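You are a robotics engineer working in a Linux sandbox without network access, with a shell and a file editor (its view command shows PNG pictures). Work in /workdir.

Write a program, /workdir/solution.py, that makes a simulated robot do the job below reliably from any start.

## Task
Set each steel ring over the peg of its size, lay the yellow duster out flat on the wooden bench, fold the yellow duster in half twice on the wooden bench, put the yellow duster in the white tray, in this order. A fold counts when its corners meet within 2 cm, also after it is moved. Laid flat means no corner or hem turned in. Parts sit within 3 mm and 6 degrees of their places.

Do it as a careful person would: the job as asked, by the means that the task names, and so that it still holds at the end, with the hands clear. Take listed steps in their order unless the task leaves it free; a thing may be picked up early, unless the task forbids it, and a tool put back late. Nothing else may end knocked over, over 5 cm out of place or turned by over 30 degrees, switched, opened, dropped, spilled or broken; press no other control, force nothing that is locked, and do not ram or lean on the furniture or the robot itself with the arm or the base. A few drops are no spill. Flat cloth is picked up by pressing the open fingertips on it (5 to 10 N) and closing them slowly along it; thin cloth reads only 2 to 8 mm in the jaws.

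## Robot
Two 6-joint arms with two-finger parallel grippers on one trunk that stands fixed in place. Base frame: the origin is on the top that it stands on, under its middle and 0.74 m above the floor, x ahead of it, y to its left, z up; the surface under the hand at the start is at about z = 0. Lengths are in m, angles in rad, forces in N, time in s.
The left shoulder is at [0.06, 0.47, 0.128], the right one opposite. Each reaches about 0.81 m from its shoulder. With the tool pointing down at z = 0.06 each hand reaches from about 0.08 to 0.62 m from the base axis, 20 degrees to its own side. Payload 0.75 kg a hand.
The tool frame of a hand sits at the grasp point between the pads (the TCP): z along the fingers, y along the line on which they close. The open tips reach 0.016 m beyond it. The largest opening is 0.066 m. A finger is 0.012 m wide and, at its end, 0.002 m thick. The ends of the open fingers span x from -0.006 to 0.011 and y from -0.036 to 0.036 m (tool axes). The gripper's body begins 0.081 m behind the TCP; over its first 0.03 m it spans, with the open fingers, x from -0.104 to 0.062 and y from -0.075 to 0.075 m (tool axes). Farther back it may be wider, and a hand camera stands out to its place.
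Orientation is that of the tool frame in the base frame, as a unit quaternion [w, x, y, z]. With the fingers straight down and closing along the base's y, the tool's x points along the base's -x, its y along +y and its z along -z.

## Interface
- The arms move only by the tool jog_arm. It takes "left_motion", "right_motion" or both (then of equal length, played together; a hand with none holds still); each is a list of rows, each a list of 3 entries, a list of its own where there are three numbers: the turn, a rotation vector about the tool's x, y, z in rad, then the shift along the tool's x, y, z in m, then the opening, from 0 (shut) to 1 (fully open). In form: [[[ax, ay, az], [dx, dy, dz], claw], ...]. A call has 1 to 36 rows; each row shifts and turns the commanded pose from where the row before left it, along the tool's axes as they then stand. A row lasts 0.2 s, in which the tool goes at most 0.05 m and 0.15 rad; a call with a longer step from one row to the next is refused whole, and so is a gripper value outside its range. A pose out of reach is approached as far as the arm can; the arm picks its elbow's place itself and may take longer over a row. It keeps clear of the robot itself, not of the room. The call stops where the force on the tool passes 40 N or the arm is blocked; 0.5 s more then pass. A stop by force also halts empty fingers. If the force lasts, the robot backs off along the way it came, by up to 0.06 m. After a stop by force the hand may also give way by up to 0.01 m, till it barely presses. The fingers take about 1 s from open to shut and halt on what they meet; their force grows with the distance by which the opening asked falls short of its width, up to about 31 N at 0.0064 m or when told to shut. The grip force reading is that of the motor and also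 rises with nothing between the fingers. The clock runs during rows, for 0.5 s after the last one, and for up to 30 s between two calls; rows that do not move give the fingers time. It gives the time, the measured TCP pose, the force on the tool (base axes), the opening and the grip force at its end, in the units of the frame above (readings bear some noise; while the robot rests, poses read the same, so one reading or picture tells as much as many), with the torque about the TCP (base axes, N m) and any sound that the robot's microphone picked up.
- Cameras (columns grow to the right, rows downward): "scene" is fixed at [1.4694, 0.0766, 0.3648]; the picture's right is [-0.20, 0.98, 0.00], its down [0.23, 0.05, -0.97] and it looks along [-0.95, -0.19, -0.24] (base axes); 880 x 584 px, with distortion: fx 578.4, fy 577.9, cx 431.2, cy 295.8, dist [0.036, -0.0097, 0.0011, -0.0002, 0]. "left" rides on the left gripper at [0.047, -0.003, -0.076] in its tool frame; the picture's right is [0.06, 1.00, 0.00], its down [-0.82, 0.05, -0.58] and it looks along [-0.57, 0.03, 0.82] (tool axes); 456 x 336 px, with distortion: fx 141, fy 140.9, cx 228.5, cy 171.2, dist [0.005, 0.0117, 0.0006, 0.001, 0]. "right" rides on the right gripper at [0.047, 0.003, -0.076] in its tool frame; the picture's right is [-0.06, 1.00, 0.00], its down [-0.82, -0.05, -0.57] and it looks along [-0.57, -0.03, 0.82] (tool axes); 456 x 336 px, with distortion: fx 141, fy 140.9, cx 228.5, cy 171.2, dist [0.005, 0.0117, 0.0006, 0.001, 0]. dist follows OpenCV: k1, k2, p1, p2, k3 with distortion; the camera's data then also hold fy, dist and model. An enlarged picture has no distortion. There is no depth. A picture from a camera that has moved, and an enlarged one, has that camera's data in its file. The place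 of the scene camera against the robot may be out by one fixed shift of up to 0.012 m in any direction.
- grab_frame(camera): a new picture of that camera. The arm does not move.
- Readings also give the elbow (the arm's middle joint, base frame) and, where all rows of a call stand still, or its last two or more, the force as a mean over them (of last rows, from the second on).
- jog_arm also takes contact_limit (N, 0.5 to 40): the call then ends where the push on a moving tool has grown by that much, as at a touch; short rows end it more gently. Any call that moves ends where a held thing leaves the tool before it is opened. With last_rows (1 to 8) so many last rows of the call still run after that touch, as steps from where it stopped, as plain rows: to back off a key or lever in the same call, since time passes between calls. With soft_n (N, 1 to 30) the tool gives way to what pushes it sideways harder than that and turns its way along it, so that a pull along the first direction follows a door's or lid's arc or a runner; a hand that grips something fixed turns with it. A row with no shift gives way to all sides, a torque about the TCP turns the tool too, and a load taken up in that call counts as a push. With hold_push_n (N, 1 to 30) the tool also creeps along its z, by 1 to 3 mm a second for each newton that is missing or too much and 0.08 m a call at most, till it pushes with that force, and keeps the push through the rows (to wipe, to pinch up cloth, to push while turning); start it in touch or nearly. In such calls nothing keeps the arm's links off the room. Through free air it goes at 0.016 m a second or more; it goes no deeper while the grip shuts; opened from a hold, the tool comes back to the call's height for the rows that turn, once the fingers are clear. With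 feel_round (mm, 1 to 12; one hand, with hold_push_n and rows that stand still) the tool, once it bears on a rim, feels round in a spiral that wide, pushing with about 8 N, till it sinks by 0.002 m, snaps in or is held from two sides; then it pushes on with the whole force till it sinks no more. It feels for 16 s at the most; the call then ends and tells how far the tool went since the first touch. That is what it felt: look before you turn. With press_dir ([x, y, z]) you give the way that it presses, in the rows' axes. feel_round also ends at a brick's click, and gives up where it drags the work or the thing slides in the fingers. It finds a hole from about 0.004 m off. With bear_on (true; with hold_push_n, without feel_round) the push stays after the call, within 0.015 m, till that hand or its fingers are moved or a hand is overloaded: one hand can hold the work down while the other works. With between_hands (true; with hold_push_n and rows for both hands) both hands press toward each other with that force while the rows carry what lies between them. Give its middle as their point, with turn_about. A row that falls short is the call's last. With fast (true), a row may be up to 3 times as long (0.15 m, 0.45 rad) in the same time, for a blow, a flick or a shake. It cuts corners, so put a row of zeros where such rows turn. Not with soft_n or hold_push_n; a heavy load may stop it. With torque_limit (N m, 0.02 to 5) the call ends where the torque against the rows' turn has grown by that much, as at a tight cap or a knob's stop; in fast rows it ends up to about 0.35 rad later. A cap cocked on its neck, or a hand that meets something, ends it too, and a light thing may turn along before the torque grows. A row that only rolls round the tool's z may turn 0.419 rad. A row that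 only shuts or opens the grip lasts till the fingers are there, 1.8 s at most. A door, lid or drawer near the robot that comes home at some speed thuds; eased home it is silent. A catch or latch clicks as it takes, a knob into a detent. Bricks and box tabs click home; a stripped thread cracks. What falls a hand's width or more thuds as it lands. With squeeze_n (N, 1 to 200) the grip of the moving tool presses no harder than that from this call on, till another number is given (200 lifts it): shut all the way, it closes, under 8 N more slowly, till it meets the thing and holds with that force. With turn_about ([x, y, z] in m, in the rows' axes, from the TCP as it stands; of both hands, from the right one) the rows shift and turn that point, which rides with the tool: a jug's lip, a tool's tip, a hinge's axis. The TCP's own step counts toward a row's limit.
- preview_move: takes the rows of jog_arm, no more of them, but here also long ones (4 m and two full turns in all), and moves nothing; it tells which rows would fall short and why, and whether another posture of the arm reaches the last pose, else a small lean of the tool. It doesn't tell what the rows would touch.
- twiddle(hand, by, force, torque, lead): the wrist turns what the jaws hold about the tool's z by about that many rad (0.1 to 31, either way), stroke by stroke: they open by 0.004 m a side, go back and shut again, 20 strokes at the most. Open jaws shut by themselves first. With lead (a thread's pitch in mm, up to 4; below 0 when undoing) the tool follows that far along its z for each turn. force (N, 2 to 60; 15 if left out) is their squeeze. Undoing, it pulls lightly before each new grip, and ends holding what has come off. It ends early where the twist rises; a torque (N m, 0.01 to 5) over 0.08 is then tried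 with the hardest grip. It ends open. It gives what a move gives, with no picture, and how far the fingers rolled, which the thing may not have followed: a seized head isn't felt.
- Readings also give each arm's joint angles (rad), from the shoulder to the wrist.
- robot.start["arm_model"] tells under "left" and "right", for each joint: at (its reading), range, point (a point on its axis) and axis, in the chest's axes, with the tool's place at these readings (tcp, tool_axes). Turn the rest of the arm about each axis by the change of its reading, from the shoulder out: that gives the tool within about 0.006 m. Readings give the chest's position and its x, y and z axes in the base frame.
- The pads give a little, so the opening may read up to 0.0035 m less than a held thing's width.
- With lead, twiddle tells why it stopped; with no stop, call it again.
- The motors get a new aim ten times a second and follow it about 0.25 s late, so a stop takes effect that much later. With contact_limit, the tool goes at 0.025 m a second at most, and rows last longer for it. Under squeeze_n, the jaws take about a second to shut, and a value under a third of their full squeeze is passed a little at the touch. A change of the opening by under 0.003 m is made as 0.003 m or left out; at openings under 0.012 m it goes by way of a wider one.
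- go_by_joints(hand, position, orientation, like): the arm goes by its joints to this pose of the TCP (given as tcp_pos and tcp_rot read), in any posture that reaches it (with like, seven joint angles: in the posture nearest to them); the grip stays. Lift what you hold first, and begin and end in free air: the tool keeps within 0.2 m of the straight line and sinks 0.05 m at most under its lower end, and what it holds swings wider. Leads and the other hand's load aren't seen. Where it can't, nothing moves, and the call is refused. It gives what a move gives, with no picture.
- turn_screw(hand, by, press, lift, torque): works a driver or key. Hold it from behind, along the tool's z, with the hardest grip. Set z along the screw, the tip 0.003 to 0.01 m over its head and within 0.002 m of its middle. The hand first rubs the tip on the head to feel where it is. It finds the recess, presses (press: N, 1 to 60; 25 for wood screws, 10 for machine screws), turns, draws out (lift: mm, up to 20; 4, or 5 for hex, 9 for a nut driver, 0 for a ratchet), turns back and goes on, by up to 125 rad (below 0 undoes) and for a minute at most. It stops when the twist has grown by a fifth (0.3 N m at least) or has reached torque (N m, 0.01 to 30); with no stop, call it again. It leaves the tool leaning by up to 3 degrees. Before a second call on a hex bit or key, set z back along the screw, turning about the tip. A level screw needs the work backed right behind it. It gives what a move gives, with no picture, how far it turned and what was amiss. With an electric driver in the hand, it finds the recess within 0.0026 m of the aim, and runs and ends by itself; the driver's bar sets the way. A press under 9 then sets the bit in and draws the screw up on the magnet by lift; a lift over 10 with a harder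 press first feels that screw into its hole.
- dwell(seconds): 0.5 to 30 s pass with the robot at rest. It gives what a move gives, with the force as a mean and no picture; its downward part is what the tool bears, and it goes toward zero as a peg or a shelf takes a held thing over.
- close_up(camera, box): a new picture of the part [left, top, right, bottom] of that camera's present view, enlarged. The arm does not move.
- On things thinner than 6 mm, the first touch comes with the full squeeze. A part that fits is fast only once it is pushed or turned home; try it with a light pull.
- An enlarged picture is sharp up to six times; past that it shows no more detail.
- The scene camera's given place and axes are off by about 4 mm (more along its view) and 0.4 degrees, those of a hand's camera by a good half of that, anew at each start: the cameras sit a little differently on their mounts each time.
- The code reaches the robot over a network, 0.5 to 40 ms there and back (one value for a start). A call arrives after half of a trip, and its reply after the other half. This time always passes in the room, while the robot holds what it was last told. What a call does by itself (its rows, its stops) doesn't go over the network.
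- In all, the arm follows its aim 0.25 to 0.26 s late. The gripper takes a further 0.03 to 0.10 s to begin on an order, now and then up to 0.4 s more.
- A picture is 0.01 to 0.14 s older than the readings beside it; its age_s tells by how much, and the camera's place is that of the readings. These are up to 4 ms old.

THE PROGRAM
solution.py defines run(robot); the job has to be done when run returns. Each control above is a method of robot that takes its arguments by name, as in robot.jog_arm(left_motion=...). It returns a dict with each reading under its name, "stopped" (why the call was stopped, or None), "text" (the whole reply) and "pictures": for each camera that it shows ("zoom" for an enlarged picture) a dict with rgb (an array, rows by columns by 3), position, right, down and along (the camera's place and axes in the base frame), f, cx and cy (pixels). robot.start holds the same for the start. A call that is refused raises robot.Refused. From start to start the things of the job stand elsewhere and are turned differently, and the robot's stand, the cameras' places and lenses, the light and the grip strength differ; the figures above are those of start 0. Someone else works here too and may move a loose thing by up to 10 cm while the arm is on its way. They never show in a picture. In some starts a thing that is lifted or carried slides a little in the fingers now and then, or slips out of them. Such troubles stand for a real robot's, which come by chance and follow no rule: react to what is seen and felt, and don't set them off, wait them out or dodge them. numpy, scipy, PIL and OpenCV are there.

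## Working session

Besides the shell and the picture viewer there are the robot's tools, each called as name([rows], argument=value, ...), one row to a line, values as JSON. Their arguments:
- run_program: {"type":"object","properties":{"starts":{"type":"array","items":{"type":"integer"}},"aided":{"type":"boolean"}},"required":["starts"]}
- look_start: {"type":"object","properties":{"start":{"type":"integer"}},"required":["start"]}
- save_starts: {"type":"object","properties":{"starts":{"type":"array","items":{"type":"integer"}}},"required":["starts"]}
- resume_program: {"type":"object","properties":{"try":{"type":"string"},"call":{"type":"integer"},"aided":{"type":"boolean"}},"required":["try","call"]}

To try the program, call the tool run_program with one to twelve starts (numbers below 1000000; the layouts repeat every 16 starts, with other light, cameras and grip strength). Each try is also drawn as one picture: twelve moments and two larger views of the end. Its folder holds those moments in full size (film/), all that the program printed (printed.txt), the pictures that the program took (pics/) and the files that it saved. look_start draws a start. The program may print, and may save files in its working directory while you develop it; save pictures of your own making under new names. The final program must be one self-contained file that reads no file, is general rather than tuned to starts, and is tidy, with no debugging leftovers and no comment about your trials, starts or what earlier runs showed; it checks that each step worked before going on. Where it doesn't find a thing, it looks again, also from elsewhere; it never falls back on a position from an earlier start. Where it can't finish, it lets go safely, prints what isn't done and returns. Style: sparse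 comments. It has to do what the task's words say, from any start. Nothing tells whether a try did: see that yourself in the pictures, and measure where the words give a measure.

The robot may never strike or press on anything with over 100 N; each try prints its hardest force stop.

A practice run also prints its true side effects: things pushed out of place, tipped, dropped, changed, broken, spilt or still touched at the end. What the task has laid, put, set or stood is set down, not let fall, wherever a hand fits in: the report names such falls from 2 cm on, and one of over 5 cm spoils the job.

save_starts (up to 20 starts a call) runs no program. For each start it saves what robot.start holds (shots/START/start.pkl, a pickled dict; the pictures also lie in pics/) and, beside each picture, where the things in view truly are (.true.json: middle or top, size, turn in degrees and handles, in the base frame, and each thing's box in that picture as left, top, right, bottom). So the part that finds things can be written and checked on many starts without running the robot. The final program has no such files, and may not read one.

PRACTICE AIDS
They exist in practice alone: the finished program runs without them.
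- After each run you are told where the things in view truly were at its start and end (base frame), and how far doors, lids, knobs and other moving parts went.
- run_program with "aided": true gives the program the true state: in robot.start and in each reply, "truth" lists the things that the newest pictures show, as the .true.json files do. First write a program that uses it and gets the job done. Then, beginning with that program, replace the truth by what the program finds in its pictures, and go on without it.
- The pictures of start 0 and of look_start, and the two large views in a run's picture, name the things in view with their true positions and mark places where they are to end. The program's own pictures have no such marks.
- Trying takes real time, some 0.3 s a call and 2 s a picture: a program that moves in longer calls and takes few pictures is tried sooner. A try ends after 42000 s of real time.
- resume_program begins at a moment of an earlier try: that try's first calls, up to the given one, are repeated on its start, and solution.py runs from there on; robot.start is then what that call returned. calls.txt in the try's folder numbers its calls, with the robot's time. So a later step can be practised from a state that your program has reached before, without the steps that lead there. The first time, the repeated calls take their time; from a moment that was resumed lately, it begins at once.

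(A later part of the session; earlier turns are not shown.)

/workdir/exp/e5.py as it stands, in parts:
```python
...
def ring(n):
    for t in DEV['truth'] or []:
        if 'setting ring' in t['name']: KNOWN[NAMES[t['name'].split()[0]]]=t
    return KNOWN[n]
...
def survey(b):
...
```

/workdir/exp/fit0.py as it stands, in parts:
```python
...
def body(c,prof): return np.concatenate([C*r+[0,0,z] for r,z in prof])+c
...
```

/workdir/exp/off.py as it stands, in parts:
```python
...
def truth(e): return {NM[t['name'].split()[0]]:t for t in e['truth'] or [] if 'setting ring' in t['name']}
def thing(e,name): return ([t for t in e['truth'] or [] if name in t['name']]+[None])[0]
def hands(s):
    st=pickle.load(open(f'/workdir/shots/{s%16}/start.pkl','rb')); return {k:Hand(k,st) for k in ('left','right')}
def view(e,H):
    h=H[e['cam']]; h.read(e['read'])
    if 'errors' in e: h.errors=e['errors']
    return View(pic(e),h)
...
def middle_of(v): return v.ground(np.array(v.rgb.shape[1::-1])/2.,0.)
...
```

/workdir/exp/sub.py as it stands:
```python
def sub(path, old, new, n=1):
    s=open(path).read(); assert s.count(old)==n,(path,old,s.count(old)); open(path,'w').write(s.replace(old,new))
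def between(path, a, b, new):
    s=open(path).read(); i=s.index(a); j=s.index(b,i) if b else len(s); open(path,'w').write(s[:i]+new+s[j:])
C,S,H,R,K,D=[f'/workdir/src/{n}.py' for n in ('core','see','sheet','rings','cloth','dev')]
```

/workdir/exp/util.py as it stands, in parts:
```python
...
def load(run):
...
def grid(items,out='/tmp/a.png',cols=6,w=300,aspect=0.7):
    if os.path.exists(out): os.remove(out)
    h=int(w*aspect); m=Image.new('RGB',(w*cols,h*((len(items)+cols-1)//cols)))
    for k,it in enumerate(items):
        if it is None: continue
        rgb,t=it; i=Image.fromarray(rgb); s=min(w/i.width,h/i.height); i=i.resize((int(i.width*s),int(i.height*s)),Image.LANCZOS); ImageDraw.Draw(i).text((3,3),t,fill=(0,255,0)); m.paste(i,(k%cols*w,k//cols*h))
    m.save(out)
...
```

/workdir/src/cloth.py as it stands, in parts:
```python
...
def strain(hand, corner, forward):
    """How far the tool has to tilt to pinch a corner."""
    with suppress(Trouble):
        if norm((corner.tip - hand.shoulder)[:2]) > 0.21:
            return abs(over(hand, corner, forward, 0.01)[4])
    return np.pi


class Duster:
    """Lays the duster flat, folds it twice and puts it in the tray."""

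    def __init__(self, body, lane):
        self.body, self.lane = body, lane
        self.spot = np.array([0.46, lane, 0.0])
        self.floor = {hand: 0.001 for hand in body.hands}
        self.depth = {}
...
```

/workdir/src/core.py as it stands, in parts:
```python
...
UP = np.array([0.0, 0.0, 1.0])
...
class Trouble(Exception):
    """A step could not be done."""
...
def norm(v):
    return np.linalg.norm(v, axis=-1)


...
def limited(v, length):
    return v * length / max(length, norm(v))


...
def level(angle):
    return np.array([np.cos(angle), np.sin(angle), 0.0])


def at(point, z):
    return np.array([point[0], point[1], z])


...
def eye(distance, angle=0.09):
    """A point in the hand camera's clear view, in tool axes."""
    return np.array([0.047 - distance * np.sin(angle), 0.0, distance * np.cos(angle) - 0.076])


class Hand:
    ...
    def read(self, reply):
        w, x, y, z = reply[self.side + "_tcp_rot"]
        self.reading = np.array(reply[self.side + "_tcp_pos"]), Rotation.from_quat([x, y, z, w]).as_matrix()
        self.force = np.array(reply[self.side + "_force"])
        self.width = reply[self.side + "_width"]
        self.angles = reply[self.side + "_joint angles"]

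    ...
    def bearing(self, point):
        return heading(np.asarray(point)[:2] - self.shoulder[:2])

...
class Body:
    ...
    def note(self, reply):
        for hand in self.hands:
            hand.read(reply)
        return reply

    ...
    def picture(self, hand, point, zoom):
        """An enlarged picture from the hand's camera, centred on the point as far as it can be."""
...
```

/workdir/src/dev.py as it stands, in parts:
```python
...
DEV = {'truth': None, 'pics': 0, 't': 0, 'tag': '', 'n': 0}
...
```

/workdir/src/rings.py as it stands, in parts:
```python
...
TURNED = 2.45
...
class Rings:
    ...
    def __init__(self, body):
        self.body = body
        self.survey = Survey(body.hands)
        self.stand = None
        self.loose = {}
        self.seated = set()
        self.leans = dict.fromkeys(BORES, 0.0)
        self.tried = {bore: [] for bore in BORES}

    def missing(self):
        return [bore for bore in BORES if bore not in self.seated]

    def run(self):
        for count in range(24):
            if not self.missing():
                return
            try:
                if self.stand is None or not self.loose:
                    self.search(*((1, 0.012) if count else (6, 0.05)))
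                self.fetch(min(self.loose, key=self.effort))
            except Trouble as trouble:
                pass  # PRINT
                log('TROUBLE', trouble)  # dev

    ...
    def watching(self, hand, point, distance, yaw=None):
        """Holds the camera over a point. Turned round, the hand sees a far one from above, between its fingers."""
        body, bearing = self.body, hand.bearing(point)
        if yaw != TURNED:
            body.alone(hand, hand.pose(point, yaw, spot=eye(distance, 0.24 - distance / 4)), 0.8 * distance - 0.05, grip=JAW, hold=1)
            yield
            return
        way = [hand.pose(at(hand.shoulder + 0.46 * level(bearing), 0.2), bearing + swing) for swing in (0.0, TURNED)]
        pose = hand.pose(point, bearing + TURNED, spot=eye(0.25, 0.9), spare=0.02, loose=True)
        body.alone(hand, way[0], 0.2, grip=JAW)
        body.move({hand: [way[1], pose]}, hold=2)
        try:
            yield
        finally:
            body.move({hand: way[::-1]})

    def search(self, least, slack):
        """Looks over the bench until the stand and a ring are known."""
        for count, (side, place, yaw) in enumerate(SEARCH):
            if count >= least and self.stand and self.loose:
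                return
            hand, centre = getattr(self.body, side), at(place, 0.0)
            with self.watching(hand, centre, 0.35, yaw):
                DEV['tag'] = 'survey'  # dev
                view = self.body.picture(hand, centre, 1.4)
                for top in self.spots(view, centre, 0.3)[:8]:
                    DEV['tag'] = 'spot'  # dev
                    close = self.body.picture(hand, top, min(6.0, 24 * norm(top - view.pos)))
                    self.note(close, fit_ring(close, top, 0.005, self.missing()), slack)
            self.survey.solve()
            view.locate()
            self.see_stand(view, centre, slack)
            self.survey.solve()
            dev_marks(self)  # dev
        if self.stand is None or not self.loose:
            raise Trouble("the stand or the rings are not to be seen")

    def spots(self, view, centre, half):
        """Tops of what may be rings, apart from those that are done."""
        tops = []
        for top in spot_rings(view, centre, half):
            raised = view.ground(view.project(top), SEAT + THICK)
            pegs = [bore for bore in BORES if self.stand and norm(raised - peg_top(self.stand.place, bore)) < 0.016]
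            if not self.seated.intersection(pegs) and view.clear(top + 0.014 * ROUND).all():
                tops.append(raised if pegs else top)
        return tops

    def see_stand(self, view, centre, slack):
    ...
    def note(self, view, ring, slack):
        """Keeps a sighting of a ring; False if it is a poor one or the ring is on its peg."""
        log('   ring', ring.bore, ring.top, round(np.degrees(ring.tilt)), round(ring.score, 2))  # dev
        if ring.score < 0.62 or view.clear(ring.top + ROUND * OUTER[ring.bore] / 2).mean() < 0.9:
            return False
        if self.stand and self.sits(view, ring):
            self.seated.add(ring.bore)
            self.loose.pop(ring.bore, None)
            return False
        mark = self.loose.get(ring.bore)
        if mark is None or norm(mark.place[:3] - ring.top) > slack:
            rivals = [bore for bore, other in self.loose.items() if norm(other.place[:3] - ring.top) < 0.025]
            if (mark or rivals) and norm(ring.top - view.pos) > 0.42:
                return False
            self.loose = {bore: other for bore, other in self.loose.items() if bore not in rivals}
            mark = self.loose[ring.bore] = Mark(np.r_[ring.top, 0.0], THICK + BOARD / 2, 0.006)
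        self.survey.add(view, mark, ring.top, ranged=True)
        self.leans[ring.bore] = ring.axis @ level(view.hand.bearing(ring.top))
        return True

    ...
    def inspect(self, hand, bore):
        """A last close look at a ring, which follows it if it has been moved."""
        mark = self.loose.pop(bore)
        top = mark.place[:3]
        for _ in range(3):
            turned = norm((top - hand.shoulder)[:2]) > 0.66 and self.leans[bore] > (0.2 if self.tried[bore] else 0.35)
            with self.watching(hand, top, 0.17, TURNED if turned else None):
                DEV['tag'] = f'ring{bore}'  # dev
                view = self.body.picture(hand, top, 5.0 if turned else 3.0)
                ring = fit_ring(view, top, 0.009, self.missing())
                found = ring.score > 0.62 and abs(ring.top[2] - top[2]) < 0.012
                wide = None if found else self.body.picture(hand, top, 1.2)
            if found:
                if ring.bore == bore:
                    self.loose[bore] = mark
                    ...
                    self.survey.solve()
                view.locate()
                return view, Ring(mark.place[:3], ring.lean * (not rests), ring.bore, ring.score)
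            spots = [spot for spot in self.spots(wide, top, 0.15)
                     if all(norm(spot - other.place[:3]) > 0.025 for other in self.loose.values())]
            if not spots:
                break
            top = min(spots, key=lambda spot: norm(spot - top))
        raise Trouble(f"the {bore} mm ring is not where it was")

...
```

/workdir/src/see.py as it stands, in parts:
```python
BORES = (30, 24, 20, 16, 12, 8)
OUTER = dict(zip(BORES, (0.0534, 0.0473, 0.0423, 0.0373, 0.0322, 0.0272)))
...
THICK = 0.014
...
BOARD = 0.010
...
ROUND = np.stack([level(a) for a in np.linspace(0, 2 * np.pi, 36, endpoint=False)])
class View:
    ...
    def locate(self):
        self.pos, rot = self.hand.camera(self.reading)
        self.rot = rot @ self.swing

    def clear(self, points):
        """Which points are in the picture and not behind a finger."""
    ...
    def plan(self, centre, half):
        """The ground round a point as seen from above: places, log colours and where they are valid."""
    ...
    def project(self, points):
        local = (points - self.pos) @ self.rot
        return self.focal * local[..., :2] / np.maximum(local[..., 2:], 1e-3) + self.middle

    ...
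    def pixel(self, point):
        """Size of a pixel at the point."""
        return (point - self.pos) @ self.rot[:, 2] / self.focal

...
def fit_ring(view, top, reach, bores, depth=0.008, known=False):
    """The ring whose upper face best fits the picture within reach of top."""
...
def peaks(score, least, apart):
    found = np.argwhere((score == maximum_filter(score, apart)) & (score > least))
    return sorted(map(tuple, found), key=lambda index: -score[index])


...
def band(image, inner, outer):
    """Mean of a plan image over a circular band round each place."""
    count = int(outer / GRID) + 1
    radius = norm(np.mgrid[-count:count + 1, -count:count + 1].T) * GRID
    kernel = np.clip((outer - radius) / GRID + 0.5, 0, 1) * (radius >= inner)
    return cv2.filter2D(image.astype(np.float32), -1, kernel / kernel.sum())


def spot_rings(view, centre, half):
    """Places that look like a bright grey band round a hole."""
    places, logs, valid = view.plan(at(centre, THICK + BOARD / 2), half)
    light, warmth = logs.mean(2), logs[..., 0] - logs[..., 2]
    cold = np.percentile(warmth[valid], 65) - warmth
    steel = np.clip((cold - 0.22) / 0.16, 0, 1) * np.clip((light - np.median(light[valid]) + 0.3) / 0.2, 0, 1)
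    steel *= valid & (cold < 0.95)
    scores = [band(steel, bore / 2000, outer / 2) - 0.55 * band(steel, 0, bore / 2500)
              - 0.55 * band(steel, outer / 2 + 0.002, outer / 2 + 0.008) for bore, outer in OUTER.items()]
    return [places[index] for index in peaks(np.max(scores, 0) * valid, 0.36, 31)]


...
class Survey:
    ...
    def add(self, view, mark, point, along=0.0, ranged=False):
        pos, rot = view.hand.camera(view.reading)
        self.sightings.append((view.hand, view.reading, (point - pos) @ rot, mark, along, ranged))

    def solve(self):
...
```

```bash
cd /workdir && for s in 69 74 77; do echo "== $s"; awk '/^SEATED/{exit} /^  \[/{t=$2} /^(GRASP|TROUBLE|HELD|OVER|PLACED|UNWIND)/{print t, substr($0,1,170)}' runs/023_start$s/log.txt | awk '!/^t=[0-9.]* (HELD|OVER|PLACED) (30|24|20)/' | cut -c1-185 | tail -n 42; done
```

```text
== 69
t=29.9 GRASP right 8 [ 0.349  -0.2001  0.0145] tilt 15 swing 81 tool 31 err [-5.   5.9  2.5] 26
t=41.9 HELD 8 score 0.39 was [ 2.2 -0.5 11.9] 16.4 seen [ 3.3  3.2 10.6] 33.9 lean [14.2 14.2] relerr [0.4 3.6 5.4] ringz 5.4 tilt 27
t=50.0 OVER 8 [ 3.7 -2.   7. ] 15
t=55.4 HELD 8 score 0.38 was [ 3.3  3.2 10.6] 33.9 seen [13.6  4.2 -2.4] 41.5 lean [1.8 9.9] relerr [-16.3   1.2   9.8] ringz 9.8 tilt 10
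t=70.5 GRASP right 8 [ 0.2701 -0.0229  0.007 ] tilt 0 swing 0 tool 16 err [-2.9  3.1  0. ] 0
t=81.3 HELD 8 score 0.8 was [-0.3 -1.7 10.6] 16.1 seen [ 2.1  0.3 11.8] 16.6 lean [ 1.1 -6.8] relerr [-1.5  0.9  0.3] ringz 0.3 tilt 7
t=86.3 OVER 8 [ 0.7 -1.  12. ] 0
t=92.5 HELD 8 score 0.81 was [ 2.1  0.3 11.8] 16.4 seen [ 2.2  0.3 11.9] 16.8 lean [ 0.9 -6.1] relerr [-1.7  1.5  0.6] ringz 0.6 tilt 7
t=100.2 OVER 8 [ 0.7 -2.  14. ] 3
t=106.2 PLACED 8 score 0.93 off [-0.3  0.7] z 42.4 tilt 2.1 true [  1.7  -1.  -10. ] 0
t=109.4 GRASP right 24 [ 0.4226 -0.1424  0.017 ] tilt 0 swing 0 tool 0 err [-1.4  6.6  0. ] 0
t=132.4 GRASP right 16 [ 0.492  -0.2185  0.0171] tilt 0 swing 0 tool 0 err [-0.   7.5  0.1] 0
t=142.3 TROUBLE the 16 mm ring slipped out
t=145.7 GRASP right 20 [ 0.429  -0.0404  0.0069] tilt 0 swing 0 tool 0 err [-3.   6.6 -0.1] 0
t=167.5 GRASP right 30 [ 0.6258 -0.2066  0.017 ] tilt 0 swing 0 tool 9 err [-0.2  9.4 -0. ] 0
t=188.2 TROUBLE the 12 mm ring is not where it was
t=195.1 GRASP right 16 [ 0.4882 -0.2191  0.0171] tilt 0 swing 0 tool 0 err [0.2 6.9 0.1] 0
t=205.8 HELD 16 score 0.72 was [-0.3  0.2 11. ] 0.2 seen [-1.3  0.6 11.4] -0.4 lean [ 2.8 -7.5] relerr [-1.9  1.   0.2] ringz 0.2 tilt 8
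t=211.1 OVER 16 [ 1.7 -1.  10. ] 0
t=215.8 PLACED 16 score 0.93 off [-1.1  0.1] z 40.6 tilt 0.5 true [  0.7   0.  -10. ] 0
t=235.4 TROUBLE the 12 mm ring is not where it was
t=255.2 TROUBLE the 12 mm ring is not where it was
t=275.0 TROUBLE the 12 mm ring is not where it was
t=294.8 TROUBLE the 12 mm ring is not where it was
t=314.5 TROUBLE the 12 mm ring is not where it was
t=334.4 TROUBLE the 12 mm ring is not where it was
t=354.4 TROUBLE the 12 mm ring is not where it was
t=374.6 TROUBLE the 12 mm ring is not where it was
t=394.6 TROUBLE the 12 mm ring is not where it was
t=414.7 TROUBLE the 12 mm ring is not where it was
t=436.4 TROUBLE the 12 mm ring is not where it was
t=456.5 TROUBLE the 12 mm ring is not where it was
t=476.6 TROUBLE the 12 mm ring is not where it was
t=497.1 TROUBLE the 12 mm ring is not where it was
t=517.6 TROUBLE the 12 mm ring is not where it was
t=542.5 GRASP right 12 [ 0.6964 -0.0859  0.0177] tilt 27 swing 10 tool 46 err [-1.6 10.1  4.7] 27
== 74
t=27.9 GRASP right 20 [ 0.3295 -0.256   0.0071] tilt 0 swing 0 tool 0 err [-0.5 -1.   0.1] 0
t=50.9 GRASP right 16 [ 0.4918 -0.189   0.017 ] tilt 0 swing 0 tool 0 err [-0.2 -3.   0. ] 0
t=59.1 HELD 16 score 0.73 was [-2.3 -1.6 11.7] -0.3 seen [-2.6  0.1 12.3] -0.2 lean [ 1.9 -5.1] relerr [-1.  -1.3 -1.4] ringz -1.4 tilt 6
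t=64.2 OVER 16 [ 0.7  0.  14. ] 1
t=68.8 PLACED 16 score 0.94 off [0.1 0.3] z 39.9 tilt 0.9 true [  0.7   1.  -10. ] 0
t=71.9 GRASP right 24 [ 0.4205 -0.0905  0.0134] tilt 14 swing 40 tool -14 err [ 0.5 -2.5  0.4] 15
t=96.9 GRASP right 24 [ 0.4712 -0.3026  0.0423] tilt 12 swing 10 tool -12 err [-1.8 -3.6  0.3] 11
t=115.3 GRASP right 8 [ 0.6156 -0.223   0.0171] tilt 0 swing 0 tool 14 err [-1.4 -4.   0.1] 0
t=124.5 HELD 8 score 0.87 was [ 1.7 -1.9 11.2] 14.1 seen [ 2.1 -0.1 12.3] 14.0 lean [ 1.2 -8.1] relerr [-1.2 -0.1 -1.2] ringz -1.2 tilt 9
t=132.2 OVER 8 [ 1.7  0.  15. ] 1
t=137.4 PLACED 8 score 0.89 off [-0.6 -0. ] z 40.9 tilt 2.4 true [  1.7   0.  -10. ] 0
t=140.3 GRASP right 30 [ 0.5631 -0.116   0.017 ] tilt 0 swing 0 tool 7 err [ 0.1 -3.  -0. ] 0
t=207.9 TROUBLE the right hand does not reach [ 0.68 -0.03  0.  ]
t=260.1 TROUBLE the right hand does not reach [ 0.68 -0.03  0.  ]
t=312.0 TROUBLE the right hand does not reach [ 0.68 -0.03  0.  ]
t=363.8 TROUBLE the right hand does not reach [ 0.68 -0.03  0.  ]
t=416.2 TROUBLE the right hand does not reach [ 0.68 -0.03  0.  ]
t=468.2 TROUBLE the right hand does not reach [ 0.68 -0.03  0.  ]
t=520.0 TROUBLE the right hand does not reach [ 0.68 -0.03  0.  ]
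t=572.0 TROUBLE the right hand does not reach [ 0.68 -0.03  0.  ]
t=624.1 TROUBLE the right hand does not reach [ 0.68 -0.03  0.  ]
t=676.5 TROUBLE the right hand does not reach [ 0.68 -0.03  0.  ]
t=729.3 TROUBLE the right hand does not reach [ 0.68 -0.03  0.  ]
t=781.9 TROUBLE the right hand does not reach [ 0.68 -0.03  0.  ]
t=834.4 TROUBLE the right hand does not reach [ 0.68 -0.03  0.  ]
t=886.9 TROUBLE the right hand does not reach [ 0.68 -0.03  0.  ]
t=939.2 TROUBLE the right hand does not reach [ 0.68 -0.03  0.  ]
t=991.7 TROUBLE the right hand does not reach [ 0.68 -0.03  0.  ]
t=1043.8 TROUBLE the right hand does not reach [ 0.68 -0.03  0.  ]
t=1096.5 TROUBLE the right hand does not reach [ 0.68 -0.03  0.  ]
== 77
t=28.2 GRASP right 24 [ 0.3839 -0.1743  0.017 ] tilt 0 swing 0 tool 0 err [-1.1 -2.3  0. ] 0
t=49.4 GRASP right 16 [ 0.5317 -0.1789  0.017 ] tilt 0 swing 0 tool 0 err [-1.3 -2.9  0. ] 0
t=60.1 HELD 16 score 0.79 was [ 3.3 -0.7  9.8] 0.0 seen [ 2.3  0.3 10.6] 0.0 lean [ 1.8 -5.8] relerr [-0.5  0.2 -0.6] ringz -0.6 tilt 6
t=67.5 OVER 16 [0.7 0.  5. ] 2
t=72.2 PLACED 16 score 0.93 off [-0.1 -0.3] z 40.2 tilt 0.4 true [  0.7   0.  -10. ] 0
t=75.1 GRASP right 20 [ 0.4935 -0.0967  0.0132] tilt 19 swing 50 tool -8 err [-0.5 -2.7 -0.8] 19
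t=103.2 GRASP right 8 [0.4171 0.0087 0.0071] tilt 0 swing 0 tool 14 err [ 0.1 -3.3  0.1] 0
t=115.7 HELD 8 score 0.81 was [ 0.5  0.1 10.6] 13.9 seen [ 0.4  0.3 11.9] 13.9 lean [  1.5 -10.7] relerr [-1.2  0.1  0.1] ringz 0.1 tilt 11
t=123.6 OVER 8 [0.7 0.  2. ] 0
t=126.6 PLACED 8 score 0.9 off [-1.7 -0.4] z 42.4 tilt 2.8 true [  0.7   0.  -10. ] 0
t=129.4 GRASP right 30 [ 0.698  -0.0882  0.0115] tilt 13 swing -10 tool 45 err [-0.  -4.2 -0.5] 12
t=156.0 UNWIND right [1.134, 0.15, 0.0, 2.204, 0.079, -0.017, -0.023]
t=160.5 GRASP right 30 [ 0.2566 -0.0445  0.007 ] tilt 0 swing 0 tool 0 err [ 0.6 -1.5 -0. ] 0
t=234.7 TROUBLE the right hand does not reach [ 0.68 -0.03  0.  ]
t=287.2 TROUBLE the right hand does not reach [ 0.68 -0.03  0.  ]
t=339.6 TROUBLE the right hand does not reach [ 0.68 -0.03  0.  ]
t=391.5 TROUBLE the right hand does not reach [ 0.68 -0.03  0.  ]
t=443.9 TROUBLE the right hand does not reach [ 0.68 -0.03  0.  ]
t=496.1 TROUBLE the right hand does not reach [ 0.68 -0.03  0.  ]
t=548.7 TROUBLE the right hand does not reach [ 0.68 -0.03  0.  ]
t=601.3 TROUBLE the right hand does not reach [ 0.68 -0.03  0.  ]
t=654.2 TROUBLE the right hand does not reach [ 0.68 -0.03  0.  ]
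t=707.2 TROUBLE the right hand does not reach [ 0.68 -0.03  0.  ]
t=763.1 GRASP right 12 [ 0.722  -0.2501  0.0072] tilt 0 swing 0 tool 30 err [ 1.  -4.1  0.2] 0
t=772.5 HELD 12 score 0.84 was [ 3.5 -1.2 12.5] 30.5 seen [ 3.2  0.3 11.8] 29.8 lean [-0.9  1.9] relerr [-2.  -0.7  0.2] ringz 0.2 tilt 3
t=780.3 OVER 12 [ 2.2 -1.  11. ] 0
t=785.2 PLACED 12 score 0.95 off [-1.2  0.1] z 44.1 tilt 2.3 true [  1.2   1.  -10. ] 0
```

```bash
cd /workdir && for s in 69 74 77; do echo "== $s"; python3 - <<E
import sys; sys.path.insert(0,'exp')
from util import *
L=load('023_start$s')
for e in L[:3]:
    for t in e['truth'] or []:
        if 'twelve' in t['name']: print(t['centre'],t.get('tilt'),t)
        
E
done 2>&1 | cut -c1-260 | uniq | head -12
awk '/^  \[/{t=$2; sub("t=","",t)} t>214 && t<256' runs/023_start69/log.txt | grep -v "errors\|survey misses" | cut -c1-150 | head -60
echo; awk '/^  \[/{t=$2; sub("t=","",t)} t>155 && t<208' runs/023_start74/log.txt | grep -v "errors\|survey misses\|^  \[\|spot$" | cut -c1-110 | head -70
```

```text
== 69
[0.697, -0.095, 0.013] 25 {'name': 'twelve millimetre setting ring', 'centre': [0.697, -0.095, 0.013], 'size': [0.03, 0.03, 0.014], 'yaw': -168.0, 'tilt': 25, 'foot_top_z': [-0.002, 0.028]}
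== 74
[0.701, -0.162, 0.015] 33 {'name': 'twelve millimetre setting ring', 'centre': [0.701, -0.162, 0.015], 'size': [0.03, 0.03, 0.014], 'yaw': -145.0, 'tilt': 33, 'foot_top_z': [-0.002, 0.032]}
== 77
[0.721, -0.246, 0.007] 0 {'name': 'twelve millimetre setting ring', 'centre': [0.721, -0.246, 0.007], 'size': [0.03, 0.03, 0.014], 'yaw': -90.0, 'tilt': 0, 'foot_top_z': [0.0, 0.014]}
  [97s t=25.8 #33] L [0.268, 0.022, 0.267, -0.6, 0.12, 0.0] e [1.5, 1.1, -0.8][-4, 0, 5] F [-2.5, 10.7, -6.2] w 66.1
  pic 27 left survey
  pic 28 left spot
   ring 16 [ 0.4884 -0.2292  0.0233] 2 0.93
  pic 29 left spot
   ring 24 [ 0.4196 -0.1519  0.0231] 1 0.92
  pic 30 left spot
   ring 20 [ 0.427  -0.0502  0.0111] 1 0.87
   pegs {}
MARKS stand [ 0.411  -0.2932  0.043   0.0092] {16: [-1.0, 7.0, 0.0], 8: [-4.0, 5.0, 2.0], 24: [-2.0, 6.0, -0.0], 20: [-4.0, 6.0, -0.0], 30: [-2.0, 9.0
  [805s t=214.2 #207] R [0.581, -0.292, 0.053, 0.329, 0.006, 0.005] e [-2.1, -1.8, -6.8][-1, -15, 1] F [1.1, -0.3, 2.4] w 49.4
  [809s t=215.8 #208] R [0.572, -0.296, 0.119, 0.327, 0.2, 0.0] e [-2.1, -1.1, -20.3][-2, -37, -2] F [12.2, 2.9, -0.2] w 49.4
  pic 57 right placed16
PLACED 16 score 0.93 off [-1.1  0.1] z 40.6 tilt 0.5 true [  0.7   0.  -10. ] 0
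  [819s t=219.2 #210] R [0.52, -0.297, 0.267, 1.3, 0.12, 0.0] e [1.8, -0.6, -21.1][-10, -30, 38] F [0.9, -0.8, -3.6] w 66.1
  pic 58 right survey
   pegs {30: 0.78, 24: 0.89, 20: 0.85, 16: 0.82, 12: 0.71, 8: 0.56}
MARKS stand [ 0.4122 -0.2936  0.043   0.0008] {}
  [832s t=222.7 #212] R [0.294, -0.152, 0.27, 0.3, -0.0, 0.0] e [3.3, 3.9, -10.7][0, -23, -18] F [4.3, 6.2, 2.6] w 66.1
  pic 59 right survey
   pegs {}
MARKS stand [ 0.4122 -0.2936  0.043   0.0008] {}
  [840s t=225.5 #214] R [0.51, -0.206, 0.261, 0.532, 0.24, 0.0] e [-2.4, 1.0, -10.7][-3, -27, -5] F [-7.1, -3.2, -3.3] w 66.1
  pic 60 right survey
   pegs {}
MARKS stand [ 0.4122 -0.2936  0.043   0.0008] {}
  [847s t=228.0 #216] R [0.37, -0.069, 0.266, 0.913, 0.16, 0.0] e [-2.4, -0.1, -11.6][0, -22, 2] F [-7.4, -9.2, -5.6] w 66.1
  pic 61 right survey
   pegs {}
MARKS stand [ 0.4122 -0.2936  0.043   0.0008] {}
  [856s t=231.4 #218] L [0.495, 0.046, 0.225, -1.4, 0.56, 0.0] e [-1.9, -0.8, -0.3][2, -3, -10] F [-3.7, 1.9, 0.2] w 66.1 R [0.3, -0.33, 0.23, 0.528, 
  pic 62 left survey
  pic 63 left spot
   ring 12 [ 0.6969 -0.0819  0.0196] 27 0.89
   pegs {}
MARKS stand [ 0.4122 -0.2936  0.043   0.0009] {12: [-1.0, 14.0, -1.0]}
  [868s t=235.4 #221] L [0.3, 0.33, 0.23, -0.528, -0.0, -0.0] e [-0.5, -1.2, -1.7][-12, 3, -8] F [5.9, -3.0, 2.7] w 66.1 R [0.657, -0.106, 0.099, 0.54
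  pic 64 right ring12
  pic 65 right ring12
TROUBLE the 12 mm ring is not where it was
  [878s t=238.9 #224] R [0.52, -0.297, 0.267, 1.3, 0.12, 0.0] e [0.7, 2.1, -20.8][-9, -28, 39] F [3.7, 1.6, -0.6] w 66.1
  pic 66 right survey
   pegs {30: 0.78, 24: 0.89, 20: 0.89, 16: 0.85, 12: 0.7, 8: 0.56}
MARKS stand [ 0.4122 -0.2936  0.043   0.0007] {}
  [887s t=242.4 #226] R [0.294, -0.152, 0.27, 0.3, -0.0, 0.0] e [2.2, 3.6, -11.4][-2, -22, -17] F [4.5, 4.0, 1.6] w 66.1
  pic 67 right survey
   pegs {}
MARKS stand [ 0.4122 -0.2936  0.043   0.0007] {}
  [896s t=245.1 #228] R [0.51, -0.206, 0.261, 0.532, 0.24, 0.0] e [-4.0, -1.3, -10.5][-4, -27, -2] F [-10.6, -5.5, -5.0] w 66.1
  pic 68 right survey
   pegs {24: 0.47, 20: 0.7, 16: 0.58, 12: 0.76, 8: 0.55}
MARKS stand [ 0.4122 -0.2936  0.043   0.0007] {}
  [904s t=247.8 #230] R [0.37, -0.069, 0.266, 0.913, 0.16, 0.0] e [-0.6, -0.4, -10.3][-2, -26, 0] F [-3.0, -4.7, -1.5] w 66.1
  pic 69 right survey
   pegs {}
MARKS stand [ 0.4122 -0.2936  0.043   0.0007] {}
  [913s t=251.2 #232] L [0.495, 0.046, 0.225, -1.4, 0.56, 0.0] e [-2.5, -1.8, -0.8][9, -5, -13] F [-10.0, 7.0, -4.2] w 66.1 R [0.3, -0.33, 0.23, 0.528
  pic 70 left survey
  pic 71 left spot
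   ring 12 [ 0.697  -0.0816  0.0199] 27 0.88

  pic 20 left survey
   ring 24 [ 0.4098 -0.0998  0.0419] 19 0.91
   ring 30 [ 0.5525 -0.1244  0.0402] 5 0.89
   ring 20 [ 0.4843 -0.2476  0.0166] 6 0.88
   pegs {}
MARKS stand [ 0.4076 -0.3058  0.043  -0.0194] {20: [-2.0, -5.0, 3.0], 16: [-1.0, -8.0, 0.0], 30: [-0.0, -9.0, 
  pic 45 right placed30
PLACED 30 score 0.95 off [0.2 0.5] z 39.6 tilt 0.6 true [  1.   0. -10.] 0
  pic 46 right survey
   pegs {30: 0.78, 24: 0.88, 20: 0.87, 16: 0.83, 12: 0.7, 8: 0.5}
MARKS stand [ 0.4088 -0.3022  0.043  -0.0095] {}
  pic 47 right survey
   pegs {}
MARKS stand [ 0.4088 -0.3022  0.043  -0.0095] {}
  pic 48 right survey
   pegs {}
MARKS stand [ 0.4088 -0.3022  0.043  -0.0095] {}
  pic 49 right survey
   pegs {}
MARKS stand [ 0.4088 -0.3022  0.043  -0.0095] {}
  pic 50 left survey
   pegs {}
MARKS stand [ 0.4088 -0.3022  0.043  -0.0095] {}
  pic 51 left survey
   pegs {}
MARKS stand [ 0.4088 -0.3022  0.043  -0.0095] {}
  pic 52 left survey
   pegs {}
MARKS stand [ 0.4088 -0.3022  0.043  -0.0095] {}
  pic 53 right survey
   pegs {}
MARKS stand [ 0.4088 -0.3022  0.043  -0.0095] {}
  pic 54 right survey
   pegs {}
MARKS stand [ 0.4088 -0.3022  0.043  -0.0095] {}
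TROUBLE the right hand does not reach [ 0.68 -0.03  0.  ]
  pic 306 left take fold2
TIP take fold2 left [ 92. 193.] moved [7. 5.] in -30 flaw 3.5 [0.8 0.9 0.2 1.7 0.  0. ]
   place [-0.8194  6.0432  0.    ] -86.0
   ease [ 0.2092  1.395  -1.2577  0.3891 -4.7965  1.8505]
  pic 307 left up fold2
PINCH fold2 left 40 step 1.2 off [ 0.9 -0.7  2.1] roll -3/-30 tilt 0.00 F 8.5 w 2.6 OK
   corners from tips [[-38, 23, 0], [-36, 26, -7], [6, -211, -14], [-26, -244, -31]]
  pic 308 left mid fold2
TIP mid fold2 left [142. -94.] moved [8. 6.] in 55 flaw 2.9 [0.  0.4 0.  2.5 0.  0. ]
   end [-0.5231  3.8582  0.    ] 102.0
  pic 309 left mid fold2
TIP mid fold2 left [150. -88.] moved [2. 1.] in 56 flaw 3.1 [0.1 0.4 0.  2.5 0.  0. ]
   end [-0.3087  2.2764  0.    ] 100.0
DOWN fold2 left [ 1.9  0.  -0.3] [-3.6 12.2  0.6] w 2.6
  pic 310 scene down fold2
DUSTER down fold2 open 0.22 top 0.05 own [[175, -27, 30], [167, -27, 29], [174, -55, 9], [143, -82, 7]] sides 
  pic 311 left over2
SHEET t=1572 folds 2 sm 0 area 0.277 True box [159. 175.] sides [135. 174. 152. 162.] flaws [5.2, 3.6, 9.0, 2.
DUSTER sheet open 0.27 top 0.037 own [[172, -75, 29], [171, -114, 15], [170, -57, 12], [142, -83, 4]] sides [4
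  pic 312 left zoom2 0
  pic 313 scene state2
   ease [ -2.0061   4.7572  -4.3547   0.9564 -16.478    0.2742]
   ease [ 0.5124  1.1483 -0.0737 -1.4409 -0.2032 -3.3476]
FLATTEN [159.  56.] off [0.2 1.  3.6] roll -4/0 tilt 0.00 F 8.6
  pic 314 left over2
SHEET t=1585 folds 2 sm 1 area 0.276 True box [156. 179.] sides [132. 176. 149. 163.] flaws [5.0, 3.9, 9.0, 2.
DUSTER sheet open 0.28 top 0.036 own [[169, -74, 29], [169, -112, 15], [167, -57, 13], [141, -82, 2]] sides [4
  pic 315 left zoom2 0
  pic 316 scene state2
  pic 317 left tray
   tray 1.17 [0.592  0.3889 0.022 ] 0
  pic 318 left take stow
TIP take stow left [97. 28.] moved [5. 1.] in -22 flaw 2.4 [0.4 0.9 0.  1.1 0.  0. ]
   place [-1.3587  2.872   0.    ] -73.0
```

```bash
cd /workdir && cat exp/off.py | head -40
```

```text
"""offline helpers: exec(open('/workdir/exp/off.py').read())"""
import sys,time,os,pickle,json; sys.path.insert(0,'/workdir/exp')
from util import *
def log(*a): pass
exec(open('/workdir/src/core.py').read()+open('/workdir/src/see.py').read()+open('/workdir/src/sheet.py').read())
NM={'eight':8,'twelve':12,'sixteen':16,'twenty':20,'twenty-four':24,'thirty':30}
def truth(e): return {NM[t['name'].split()[0]]:t for t in e['truth'] or [] if 'setting ring' in t['name']}
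def thing(e,name): return ([t for t in e['truth'] or [] if name in t['name']]+[None])[0]
def hands(s):
    st=pickle.load(open(f'/workdir/shots/{s%16}/start.pkl','rb')); return {k:Hand(k,st) for k in ('left','right')}
def view(e,H):
    h=H[e['cam']]; h.read(e['read'])
    if 'errors' in e: h.errors=e['errors']
    return View(pic(e),h)
def dot(im,v,p,c=(0,255,0),r=3):
    for u in v.project(np.atleast_2d(p)): cv2.circle(im,(int(u[0]),int(u[1])),r,c,-1)
def drawn(v,s,scale=1):
    im=cv2.resize(v.rgb,None,fx=scale,fy=scale)
    cv2.polylines(im,[(v.project(s.outline)*scale).astype(np.int32)],True,(255,0,255),1)
    for c in s.corners:
        u=(v.project(c.tip)*scale).astype(int); w=(v.project(c.tip+c.inward*.02)*scale).astype(int); cv2.line(im,tuple(map(int,u)),tuple(map(int,w)),(0,0,255),2); cv2.putText(im,f'{c.flaw:.1f}',tuple(map(int,u)),0,.6,(0,0,0),2)
    return im
def middle_of(v): return v.ground(np.array(v.rgb.shape[1::-1])/2.,0.)
np.set_printoptions(precision=4,suppress=True,linewidth=200)
```

```bash
cd /workdir && cat > /tmp/v.py <<'E'
exec(open('/workdir/exp/off.py').read())
items=[]
for s,ns,P in ((69,(60,61,63,64,65),(0.697,-0.095,0.02)),(74,(46,48,52,53,54),(0.701,-0.162,0.02)),(77,None,(0.721,-0.246,0.014))):
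    L=load(f'023_start{s}'); H=hands(s)
    if ns is None:
        k=[e['n'] for e in L if e['tag']=='placed30'][-1]; ns=[e['n'] for e in L if e['n']>k and e['tag']=='survey'][:9]; ns=[ns[i] for i in (0,2,6,7,8)]
    for n in ns:
        e=L[n]; v=view(e,H); im=v.rgb.copy(); u=v.project(np.array(P)); cv2.circle(im,(int(u[0]),int(u[1])),int(0.03/v.pixel(np.array(P))),(0,255,0),1); items.append((im,f'{s}:{n} {e["tag"]} {e["cam"]}'))
grid(items,cols=5,w=400,aspect=.74)
E
python3 /tmp/v.py
```

```text
(no output)
```

View /tmp/a.png

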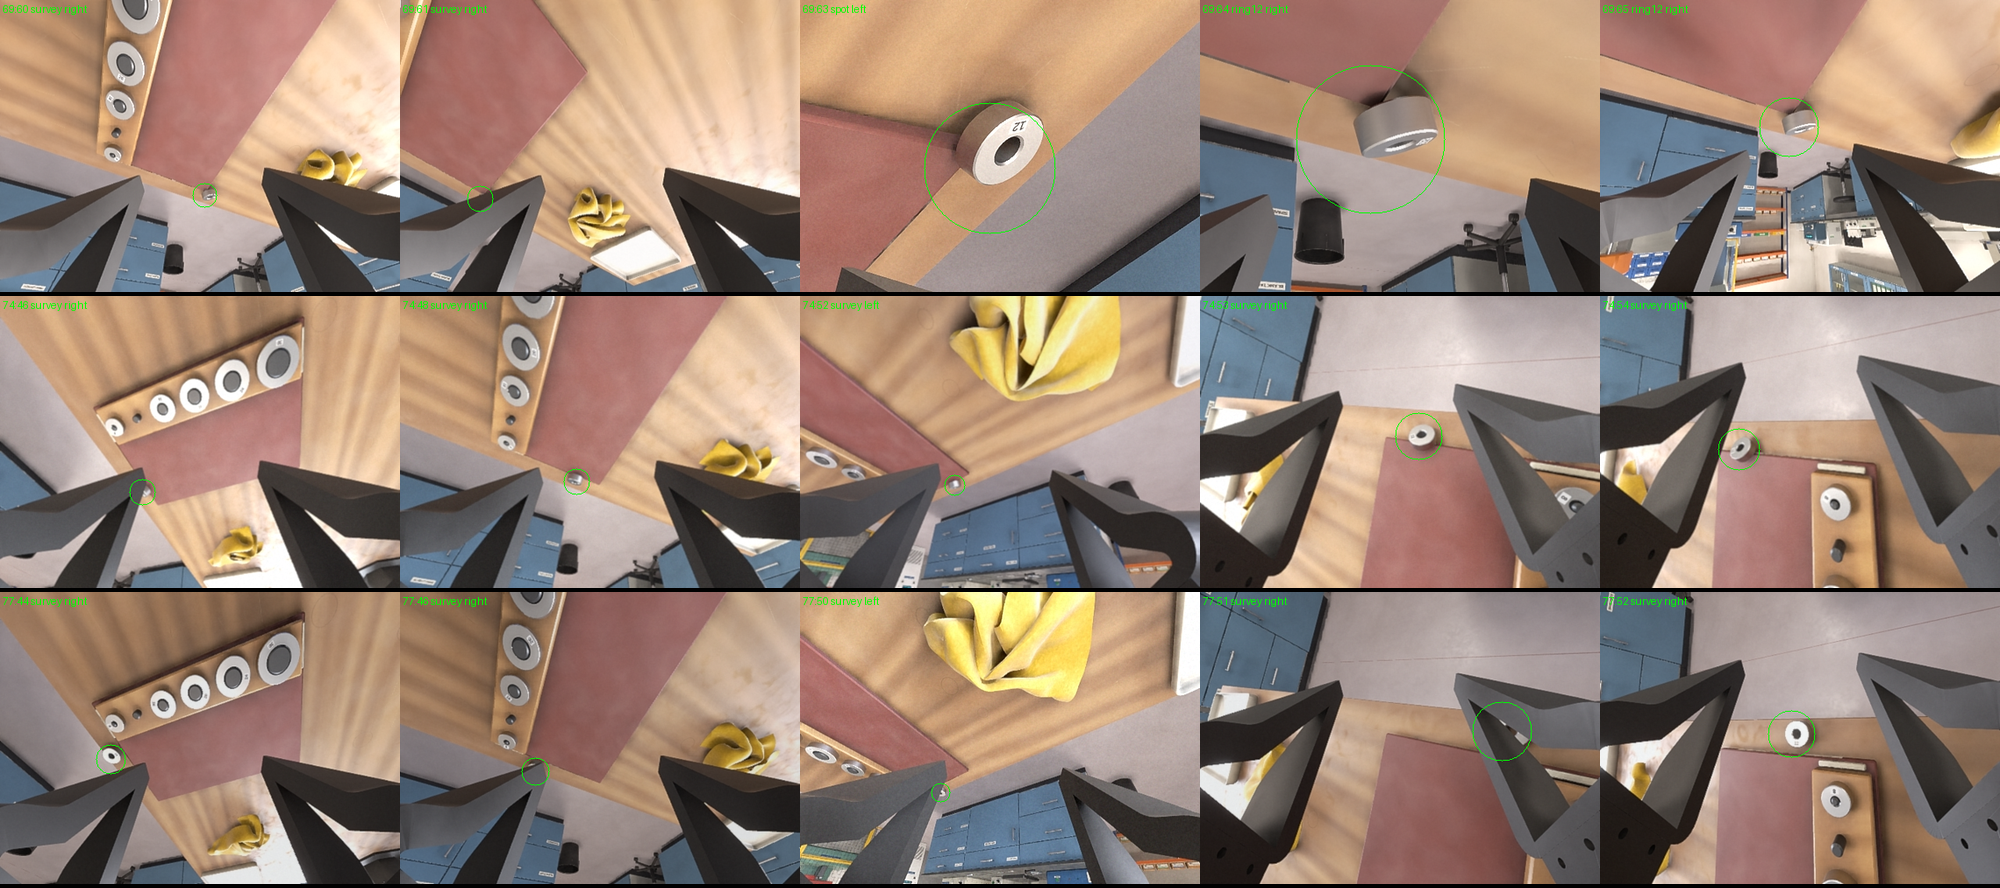

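```bash
cd /workdir && cat > /tmp/v.py <<'E'
exec(open('/workdir/exp/off.py').read())
for s,ns,P,cs in ((74,(53,54),(0.701,-0.162,0.02),((0.69,-0.13),(0.71,-0.25))),(77,(44,52),(0.721,-0.246,0.014),((0.53,-0.26),(0.71,-0.25)))):
    L=load(f'023_start{s}'); H=hands(s)
    for n,c in zip(ns,cs):
        v=view(L[n],H); P=np.array(P)
        places, logs, valid = v.plan(at(c, THICK + BOARD / 2), 0.3)
        light, warmth = logs.mean(2), logs[..., 0] - logs[..., 2]
        near=norm((places-P)[...,:2])<0.02
        print(s,n,'valid',valid[near].mean().round(2),'warm pct',np.percentile(warmth[valid],[20,40,65,80,90]).round(2),'light med',np.median(light[valid]).round(2),'ring warm',np.percentile(warmth[near],[10,30,50]).round(2),'light',np.percentile(light[near],[50,70,90]).round(2),'spots',np.round(spot_rings(v,at(c,0),0.3),3).tolist(), 'dist',norm(P-v.pos).round(2))
E
python3 /tmp/v.py
```

```text
74 53 valid 1.0 warm pct [0.07 0.08 0.33 0.38 0.43] light med 5.26 ring warm [0.06 0.07 0.12] light [5.23 5.35 5.43] spots [] dist 0.22
74 54 valid 0.93 warm pct [0.07 0.08 0.28 0.37 0.43] light med 5.19 ring warm [0.05 0.06 0.09] light [5.23 5.27 5.32] spots [] dist 0.27
77 44 valid 0.51 warm pct [0.22 0.36 0.42 0.47 0.51] light med 4.94 ring warm [0.01 0.03 0.07] light [5.18 5.32 5.44] spots [[0.4, -0.299, 0.019], [0.464, -0.3, 0.019], [0.578, -0.302, 0.019], [0.668, -0.302, 0.019], [0.712, -0.254, 0.019], [0.523, -0.3, 0.019]] dist 0.4
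77 52 valid 1.0 warm pct [0.07 0.1  0.27 0.34 0.4 ] light med 5.06 ring warm [-0.01  0.01  0.11] light [5.16 5.45 5.51] spots [] dist 0.22
```

```bash
cd /workdir && cat > /tmp/v.py <<'E'
exec(open('/workdir/exp/off.py').read())
import glob, collections
from multiprocessing import Pool
def spots(view, centre, half, pct, lo, span, thr, dark):
    places, logs, valid = view.plan(at(centre, THICK + BOARD / 2), half)
    light, warmth = logs.mean(2), logs[..., 0] - logs[..., 2]
    cold = np.percentile(warmth[valid], pct) - warmth
    steel = np.clip((cold - lo) / span, 0, 1) * np.clip((light - np.median(light[valid]) + dark) / 0.2, 0, 1)
    steel *= valid & (cold < 0.95)
    scores = [band(steel, bore / 2000, outer / 2) - 0.55 * band(steel, 0, bore / 2500)
              - 0.55 * band(steel, outer / 2 + 0.002, outer / 2 + 0.008) for bore, outer in OUTER.items()]
    return [places[index] for index in peaks(np.max(scores, 0) * valid, thr, 31)]
VAR=[(65,.22,.16,.36,.3),(85,.22,.16,.36,.3),(85,.18,.14,.36,.3),(85,.18,.14,.3,.3),(80,.15,.14,.3,.3),(90,.2,.14,.3,.3),(85,.18,.14,.25,.3)]
def job(r):
    s=int(r.split('start')[1]); L=load(r); H=hands(s); out=np.zeros((len(VAR),5)); seen=set(); T={}
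    for e in L:
        T.update(truth(e))
        if e['tag']!='survey': continue
        v=view(e,H); key=(tuple(v.pos.round(2)),len([t for t in T.values() if t['centre'][2]>.03]))
        if key in seen: continue
        seen.add(key)
        c=middle_of(v); P=[np.array(t['centre'])+[0,0,.007] for t in T.values()]
        for k,va in enumerate(VAR):
            S=[p for p in spots(v,c,.3,*va) if v.clear(p+.014*ROUND).all()]
            for p in P:
                if p[2]<.035 and abs(p-c)[:2].max()<.28 and v.clear(p+.02*ROUND).all():
                    hit=any(norm((q-p)[:2])<.02 for q in S); out[k,0]+=1; out[k,1]+=hit
                    if p[0]>.68: out[k,2]+=1; out[k,3]+=hit
            out[k,4]+=sum(min(norm((q-p)[:2]) for p in P)>.035 for q in S)
    return out,len(seen)
with Pool(8) as p: R=p.map(job,[os.path.basename(r) for r in glob.glob('/workdir/runs/02[23]_start*')])
print(sum(r[1] for r in R))
for va,o in zip(VAR,sum(r[0] for r in R)): print(va,o)
E
nproc; time python3 /tmp/v.py
```

```text
2
255
(65, 0.22, 0.16, 0.36, 0.3) [583. 458.  47.  17.  81.]
(85, 0.22, 0.16, 0.36, 0.3) [583. 474.  47.  28.  68.]
(85, 0.18, 0.14, 0.36, 0.3) [583. 474.  47.  28.  80.]
(85, 0.18, 0.14, 0.3, 0.3) [583. 478.  47.  30. 118.]
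(80, 0.15, 0.14, 0.3, 0.3) [583. 477.  47.  30. 131.]
(90, 0.2, 0.14, 0.3, 0.3) [583. 478.  47.  30. 108.]
(85, 0.18, 0.14, 0.25, 0.3) [583. 488.  47.  38. 221.]
real	2m17.227s
user	4m1.013s
sys	0m16.714s
```

```bash
cd /workdir && python3 - <<'E'
exec(open('exp/sub.py').read())
sub(S,'''def spot_rings(view, centre, half):''','''def spot_rings(view, centre, half, least=0.34):''')
sub(S,'np.percentile(warmth[valid], 65) - warmth','np.percentile(warmth[valid], 85) - warmth')
sub(S,'np.clip((cold - 0.22) / 0.16, 0, 1)','np.clip((cold - 0.19) / 0.14, 0, 1)')
sub(S,'steel *= valid & (cold < 0.95)','steel *= valid & (cold < 1.0)')
sub(S,'* valid, 0.36, 31)]','* valid, least, 31)]')
sub(R,'''        self.leans = dict.fromkeys(BORES, 0.0)
''','''        self.axes = dict.fromkeys(BORES, UP)
        self.unseen = dict.fromkeys(BORES, 0)
''')
sub(R,'''        self.leans[ring.bore] = ring.axis @ level(view.hand.bearing(ring.top))
''','''        self.axes[ring.bore] = ring.axis
''')
sub(R,'''            turned = norm((top - hand.shoulder)[:2]) > 0.66 and self.leans[bore] > (0.2 if self.tried[bore] else 0.35)
''','''            averted = self.axes[bore] @ level(hand.bearing(top)) > (0.15 if self.tried[bore] else 0.3)
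            turned = norm((top - hand.shoulder)[:2]) > 0.64 and averted != self.unseen[bore] % 2
''')
sub(R,'''        raise Trouble(f"the {bore} mm ring is not where it was")''','''        self.unseen[bore] += 1
        raise Trouble(f"the {bore} mm ring is not where it was")''')
sub(R,'''        pose = hand.pose(point, bearing + TURNED, spot=eye(0.25, 0.9), spare=0.02, loose=True)
''','''        point = at(hand.shoulder + limited(at(point - hand.shoulder, 0.0), 0.715), point[2])
        pose = hand.pose(point, bearing + TURNED, spot=eye(0.25, 0.9), spare=0.02, loose=True)
''')
sub(R,'''            with self.watching(hand, centre, 0.35, yaw):
                DEV['tag'] = 'survey'  # dev
                view = self.body.picture(hand, centre, 1.4)
                for top in self.spots(view, centre, 0.3)[:8]:
                    DEV['tag'] = 'spot'  # dev
                    close = self.body.picture(hand, top, min(6.0, 24 * norm(top - view.pos)))
                    self.note(close, fit_ring(close, top, 0.005, self.missing()), slack)
            self.survey.solve()
            view.locate()
            self.see_stand(view, centre, slack)
            self.survey.solve()
''','''            with suppress(Trouble):
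                with self.watching(hand, centre, 0.35, yaw):
                    DEV['tag'] = 'survey'  # dev
                    view = self.body.picture(hand, centre, 1.4)
                    for top in self.spots(view, centre, 0.3, 0.34 if least > 1 else 0.24)[:8]:
                        DEV['tag'] = 'spot'  # dev
                        close = self.body.picture(hand, top, min(6.0, 24 * norm(top - view.pos)))
                        self.note(close, fit_ring(close, top, 0.005 if least > 1 else 0.009, self.missing()), slack)
                self.survey.solve()
                view.locate()
                self.see_stand(view, centre, slack)
                self.survey.solve()
''')
sub(R,'''    def spots(self, view, centre, half):''','''    def spots(self, view, centre, half, least=0.3):''')
sub(R,'''for top in spot_rings(view, centre, half):
            raised''','''for top in spot_rings(view, centre, half, least):
            raised''')
sub(R,'view.clear(top + 0.014 * ROUND).all()','view.clear(top + 0.011 * ROUND).all()')
sub(R,'for count in range(24):','for count in range(32):')
E
cat > /tmp/v.py <<'E'
exec(open('/workdir/exp/off.py').read())
for s,ns,cs in ((74,(53,54),((0.69,-0.13),(0.71,-0.25))),(77,(44,52),((0.53,-0.26),(0.71,-0.25)))):
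    L=load(f'023_start{s}'); H=hands(s)
    for n,c in zip(ns,cs):
        v=view(L[n],H); S=spot_rings(v,at(c,0),0.3,.24); print(s,n,np.round(S,3).tolist())
        for p in S:
            if p[0]>.69: r=fit_ring(v,p,.009,[12]); print('   ',r.top,r.tilt,r.score)
H=hands(0); h=H['right']
for point in ((.68,-.03,0),(.697,-.095,.02),(.72,-.25,0),(.7,-.16,0.02)):
    point=np.array(point); b=h.bearing(point); q=at(h.shoulder+limited(at(point-h.shoulder,0.),.715),point[2]); print(h.pose(q,b+2.45,spot=eye(.25,.9),spare=.02,loose=True))
L=load('023_start70'); last=None
for e in L:
    t=thing(e,'tray')
    if t and (last is None or norm(np.array(t['centre'])-last)>.004): last=np.array(t['centre']); print(e['n'],e['t'],e['tag'],t['centre'],t.get('yaw'))
E
python3 /tmp/v.py; python3 exp/seq.py runs/023_start70 | cut -c1-1500
```

```text
74 53 [[0.704, -0.163, 0.019]]
    [ 0.704  -0.1647  0.0224] 0.5467501112868173 0.8593018240252138
74 54 [[0.655, -0.296, 0.019], [0.704, -0.164, 0.019]]
    [ 0.7038 -0.1658  0.0221] 0.5991849244639301 0.7659237116034971
77 44 [[0.668, -0.302, 0.019], [0.4, -0.299, 0.019], [0.464, -0.299, 0.019], [0.578, -0.302, 0.019], [0.712, -0.255, 0.019], [0.524, -0.3, 0.019], [0.433, -0.305, 0.019]]
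    [ 0.7159 -0.2517  0.0131] 0.010918568732245972 0.8595082447163536
77 52 [[0.655, -0.301, 0.019], [0.722, -0.256, 0.019]]
    [ 0.7214 -0.2508  0.0103] 0.08933696227250684 0.9290221027349058
[ 0.6941 -0.1106  0.1513  3.067  -0.8318 -0.6888]
[ 0.7223 -0.1658  0.1713  2.9819 -0.8318 -0.6888]
[ 0.7652 -0.3165  0.1483  2.7716 -0.7394 -0.6123]
[ 0.7413 -0.2221  0.1713  2.9009 -0.8318 -0.6888]
70 S6 .23 qta .87 qta .98 ii .98 F .46{42,49} .46{43,47} G!0.0 G3.1 .19{80} m .39 qta .75 p .62 qta .96 ii .95 F .49{9,27} .5{12,21} G3.1 .27{35} .27{36} S9.5 .25{40} S7.3 .19{60} m .23 q short .18 qTraceback (most recent call last):
  File "/tmp/v.py", line 14, in <module>
    if t and (last is None or norm(np.array(t['centre'])-last)>.004): last=np.array(t['centre']); print(e['n'],e['t'],e['tag'],t['centre'],t.get('yaw'))
                                                                                    ~^^^^^^^^^^
KeyError: 'centre'
```

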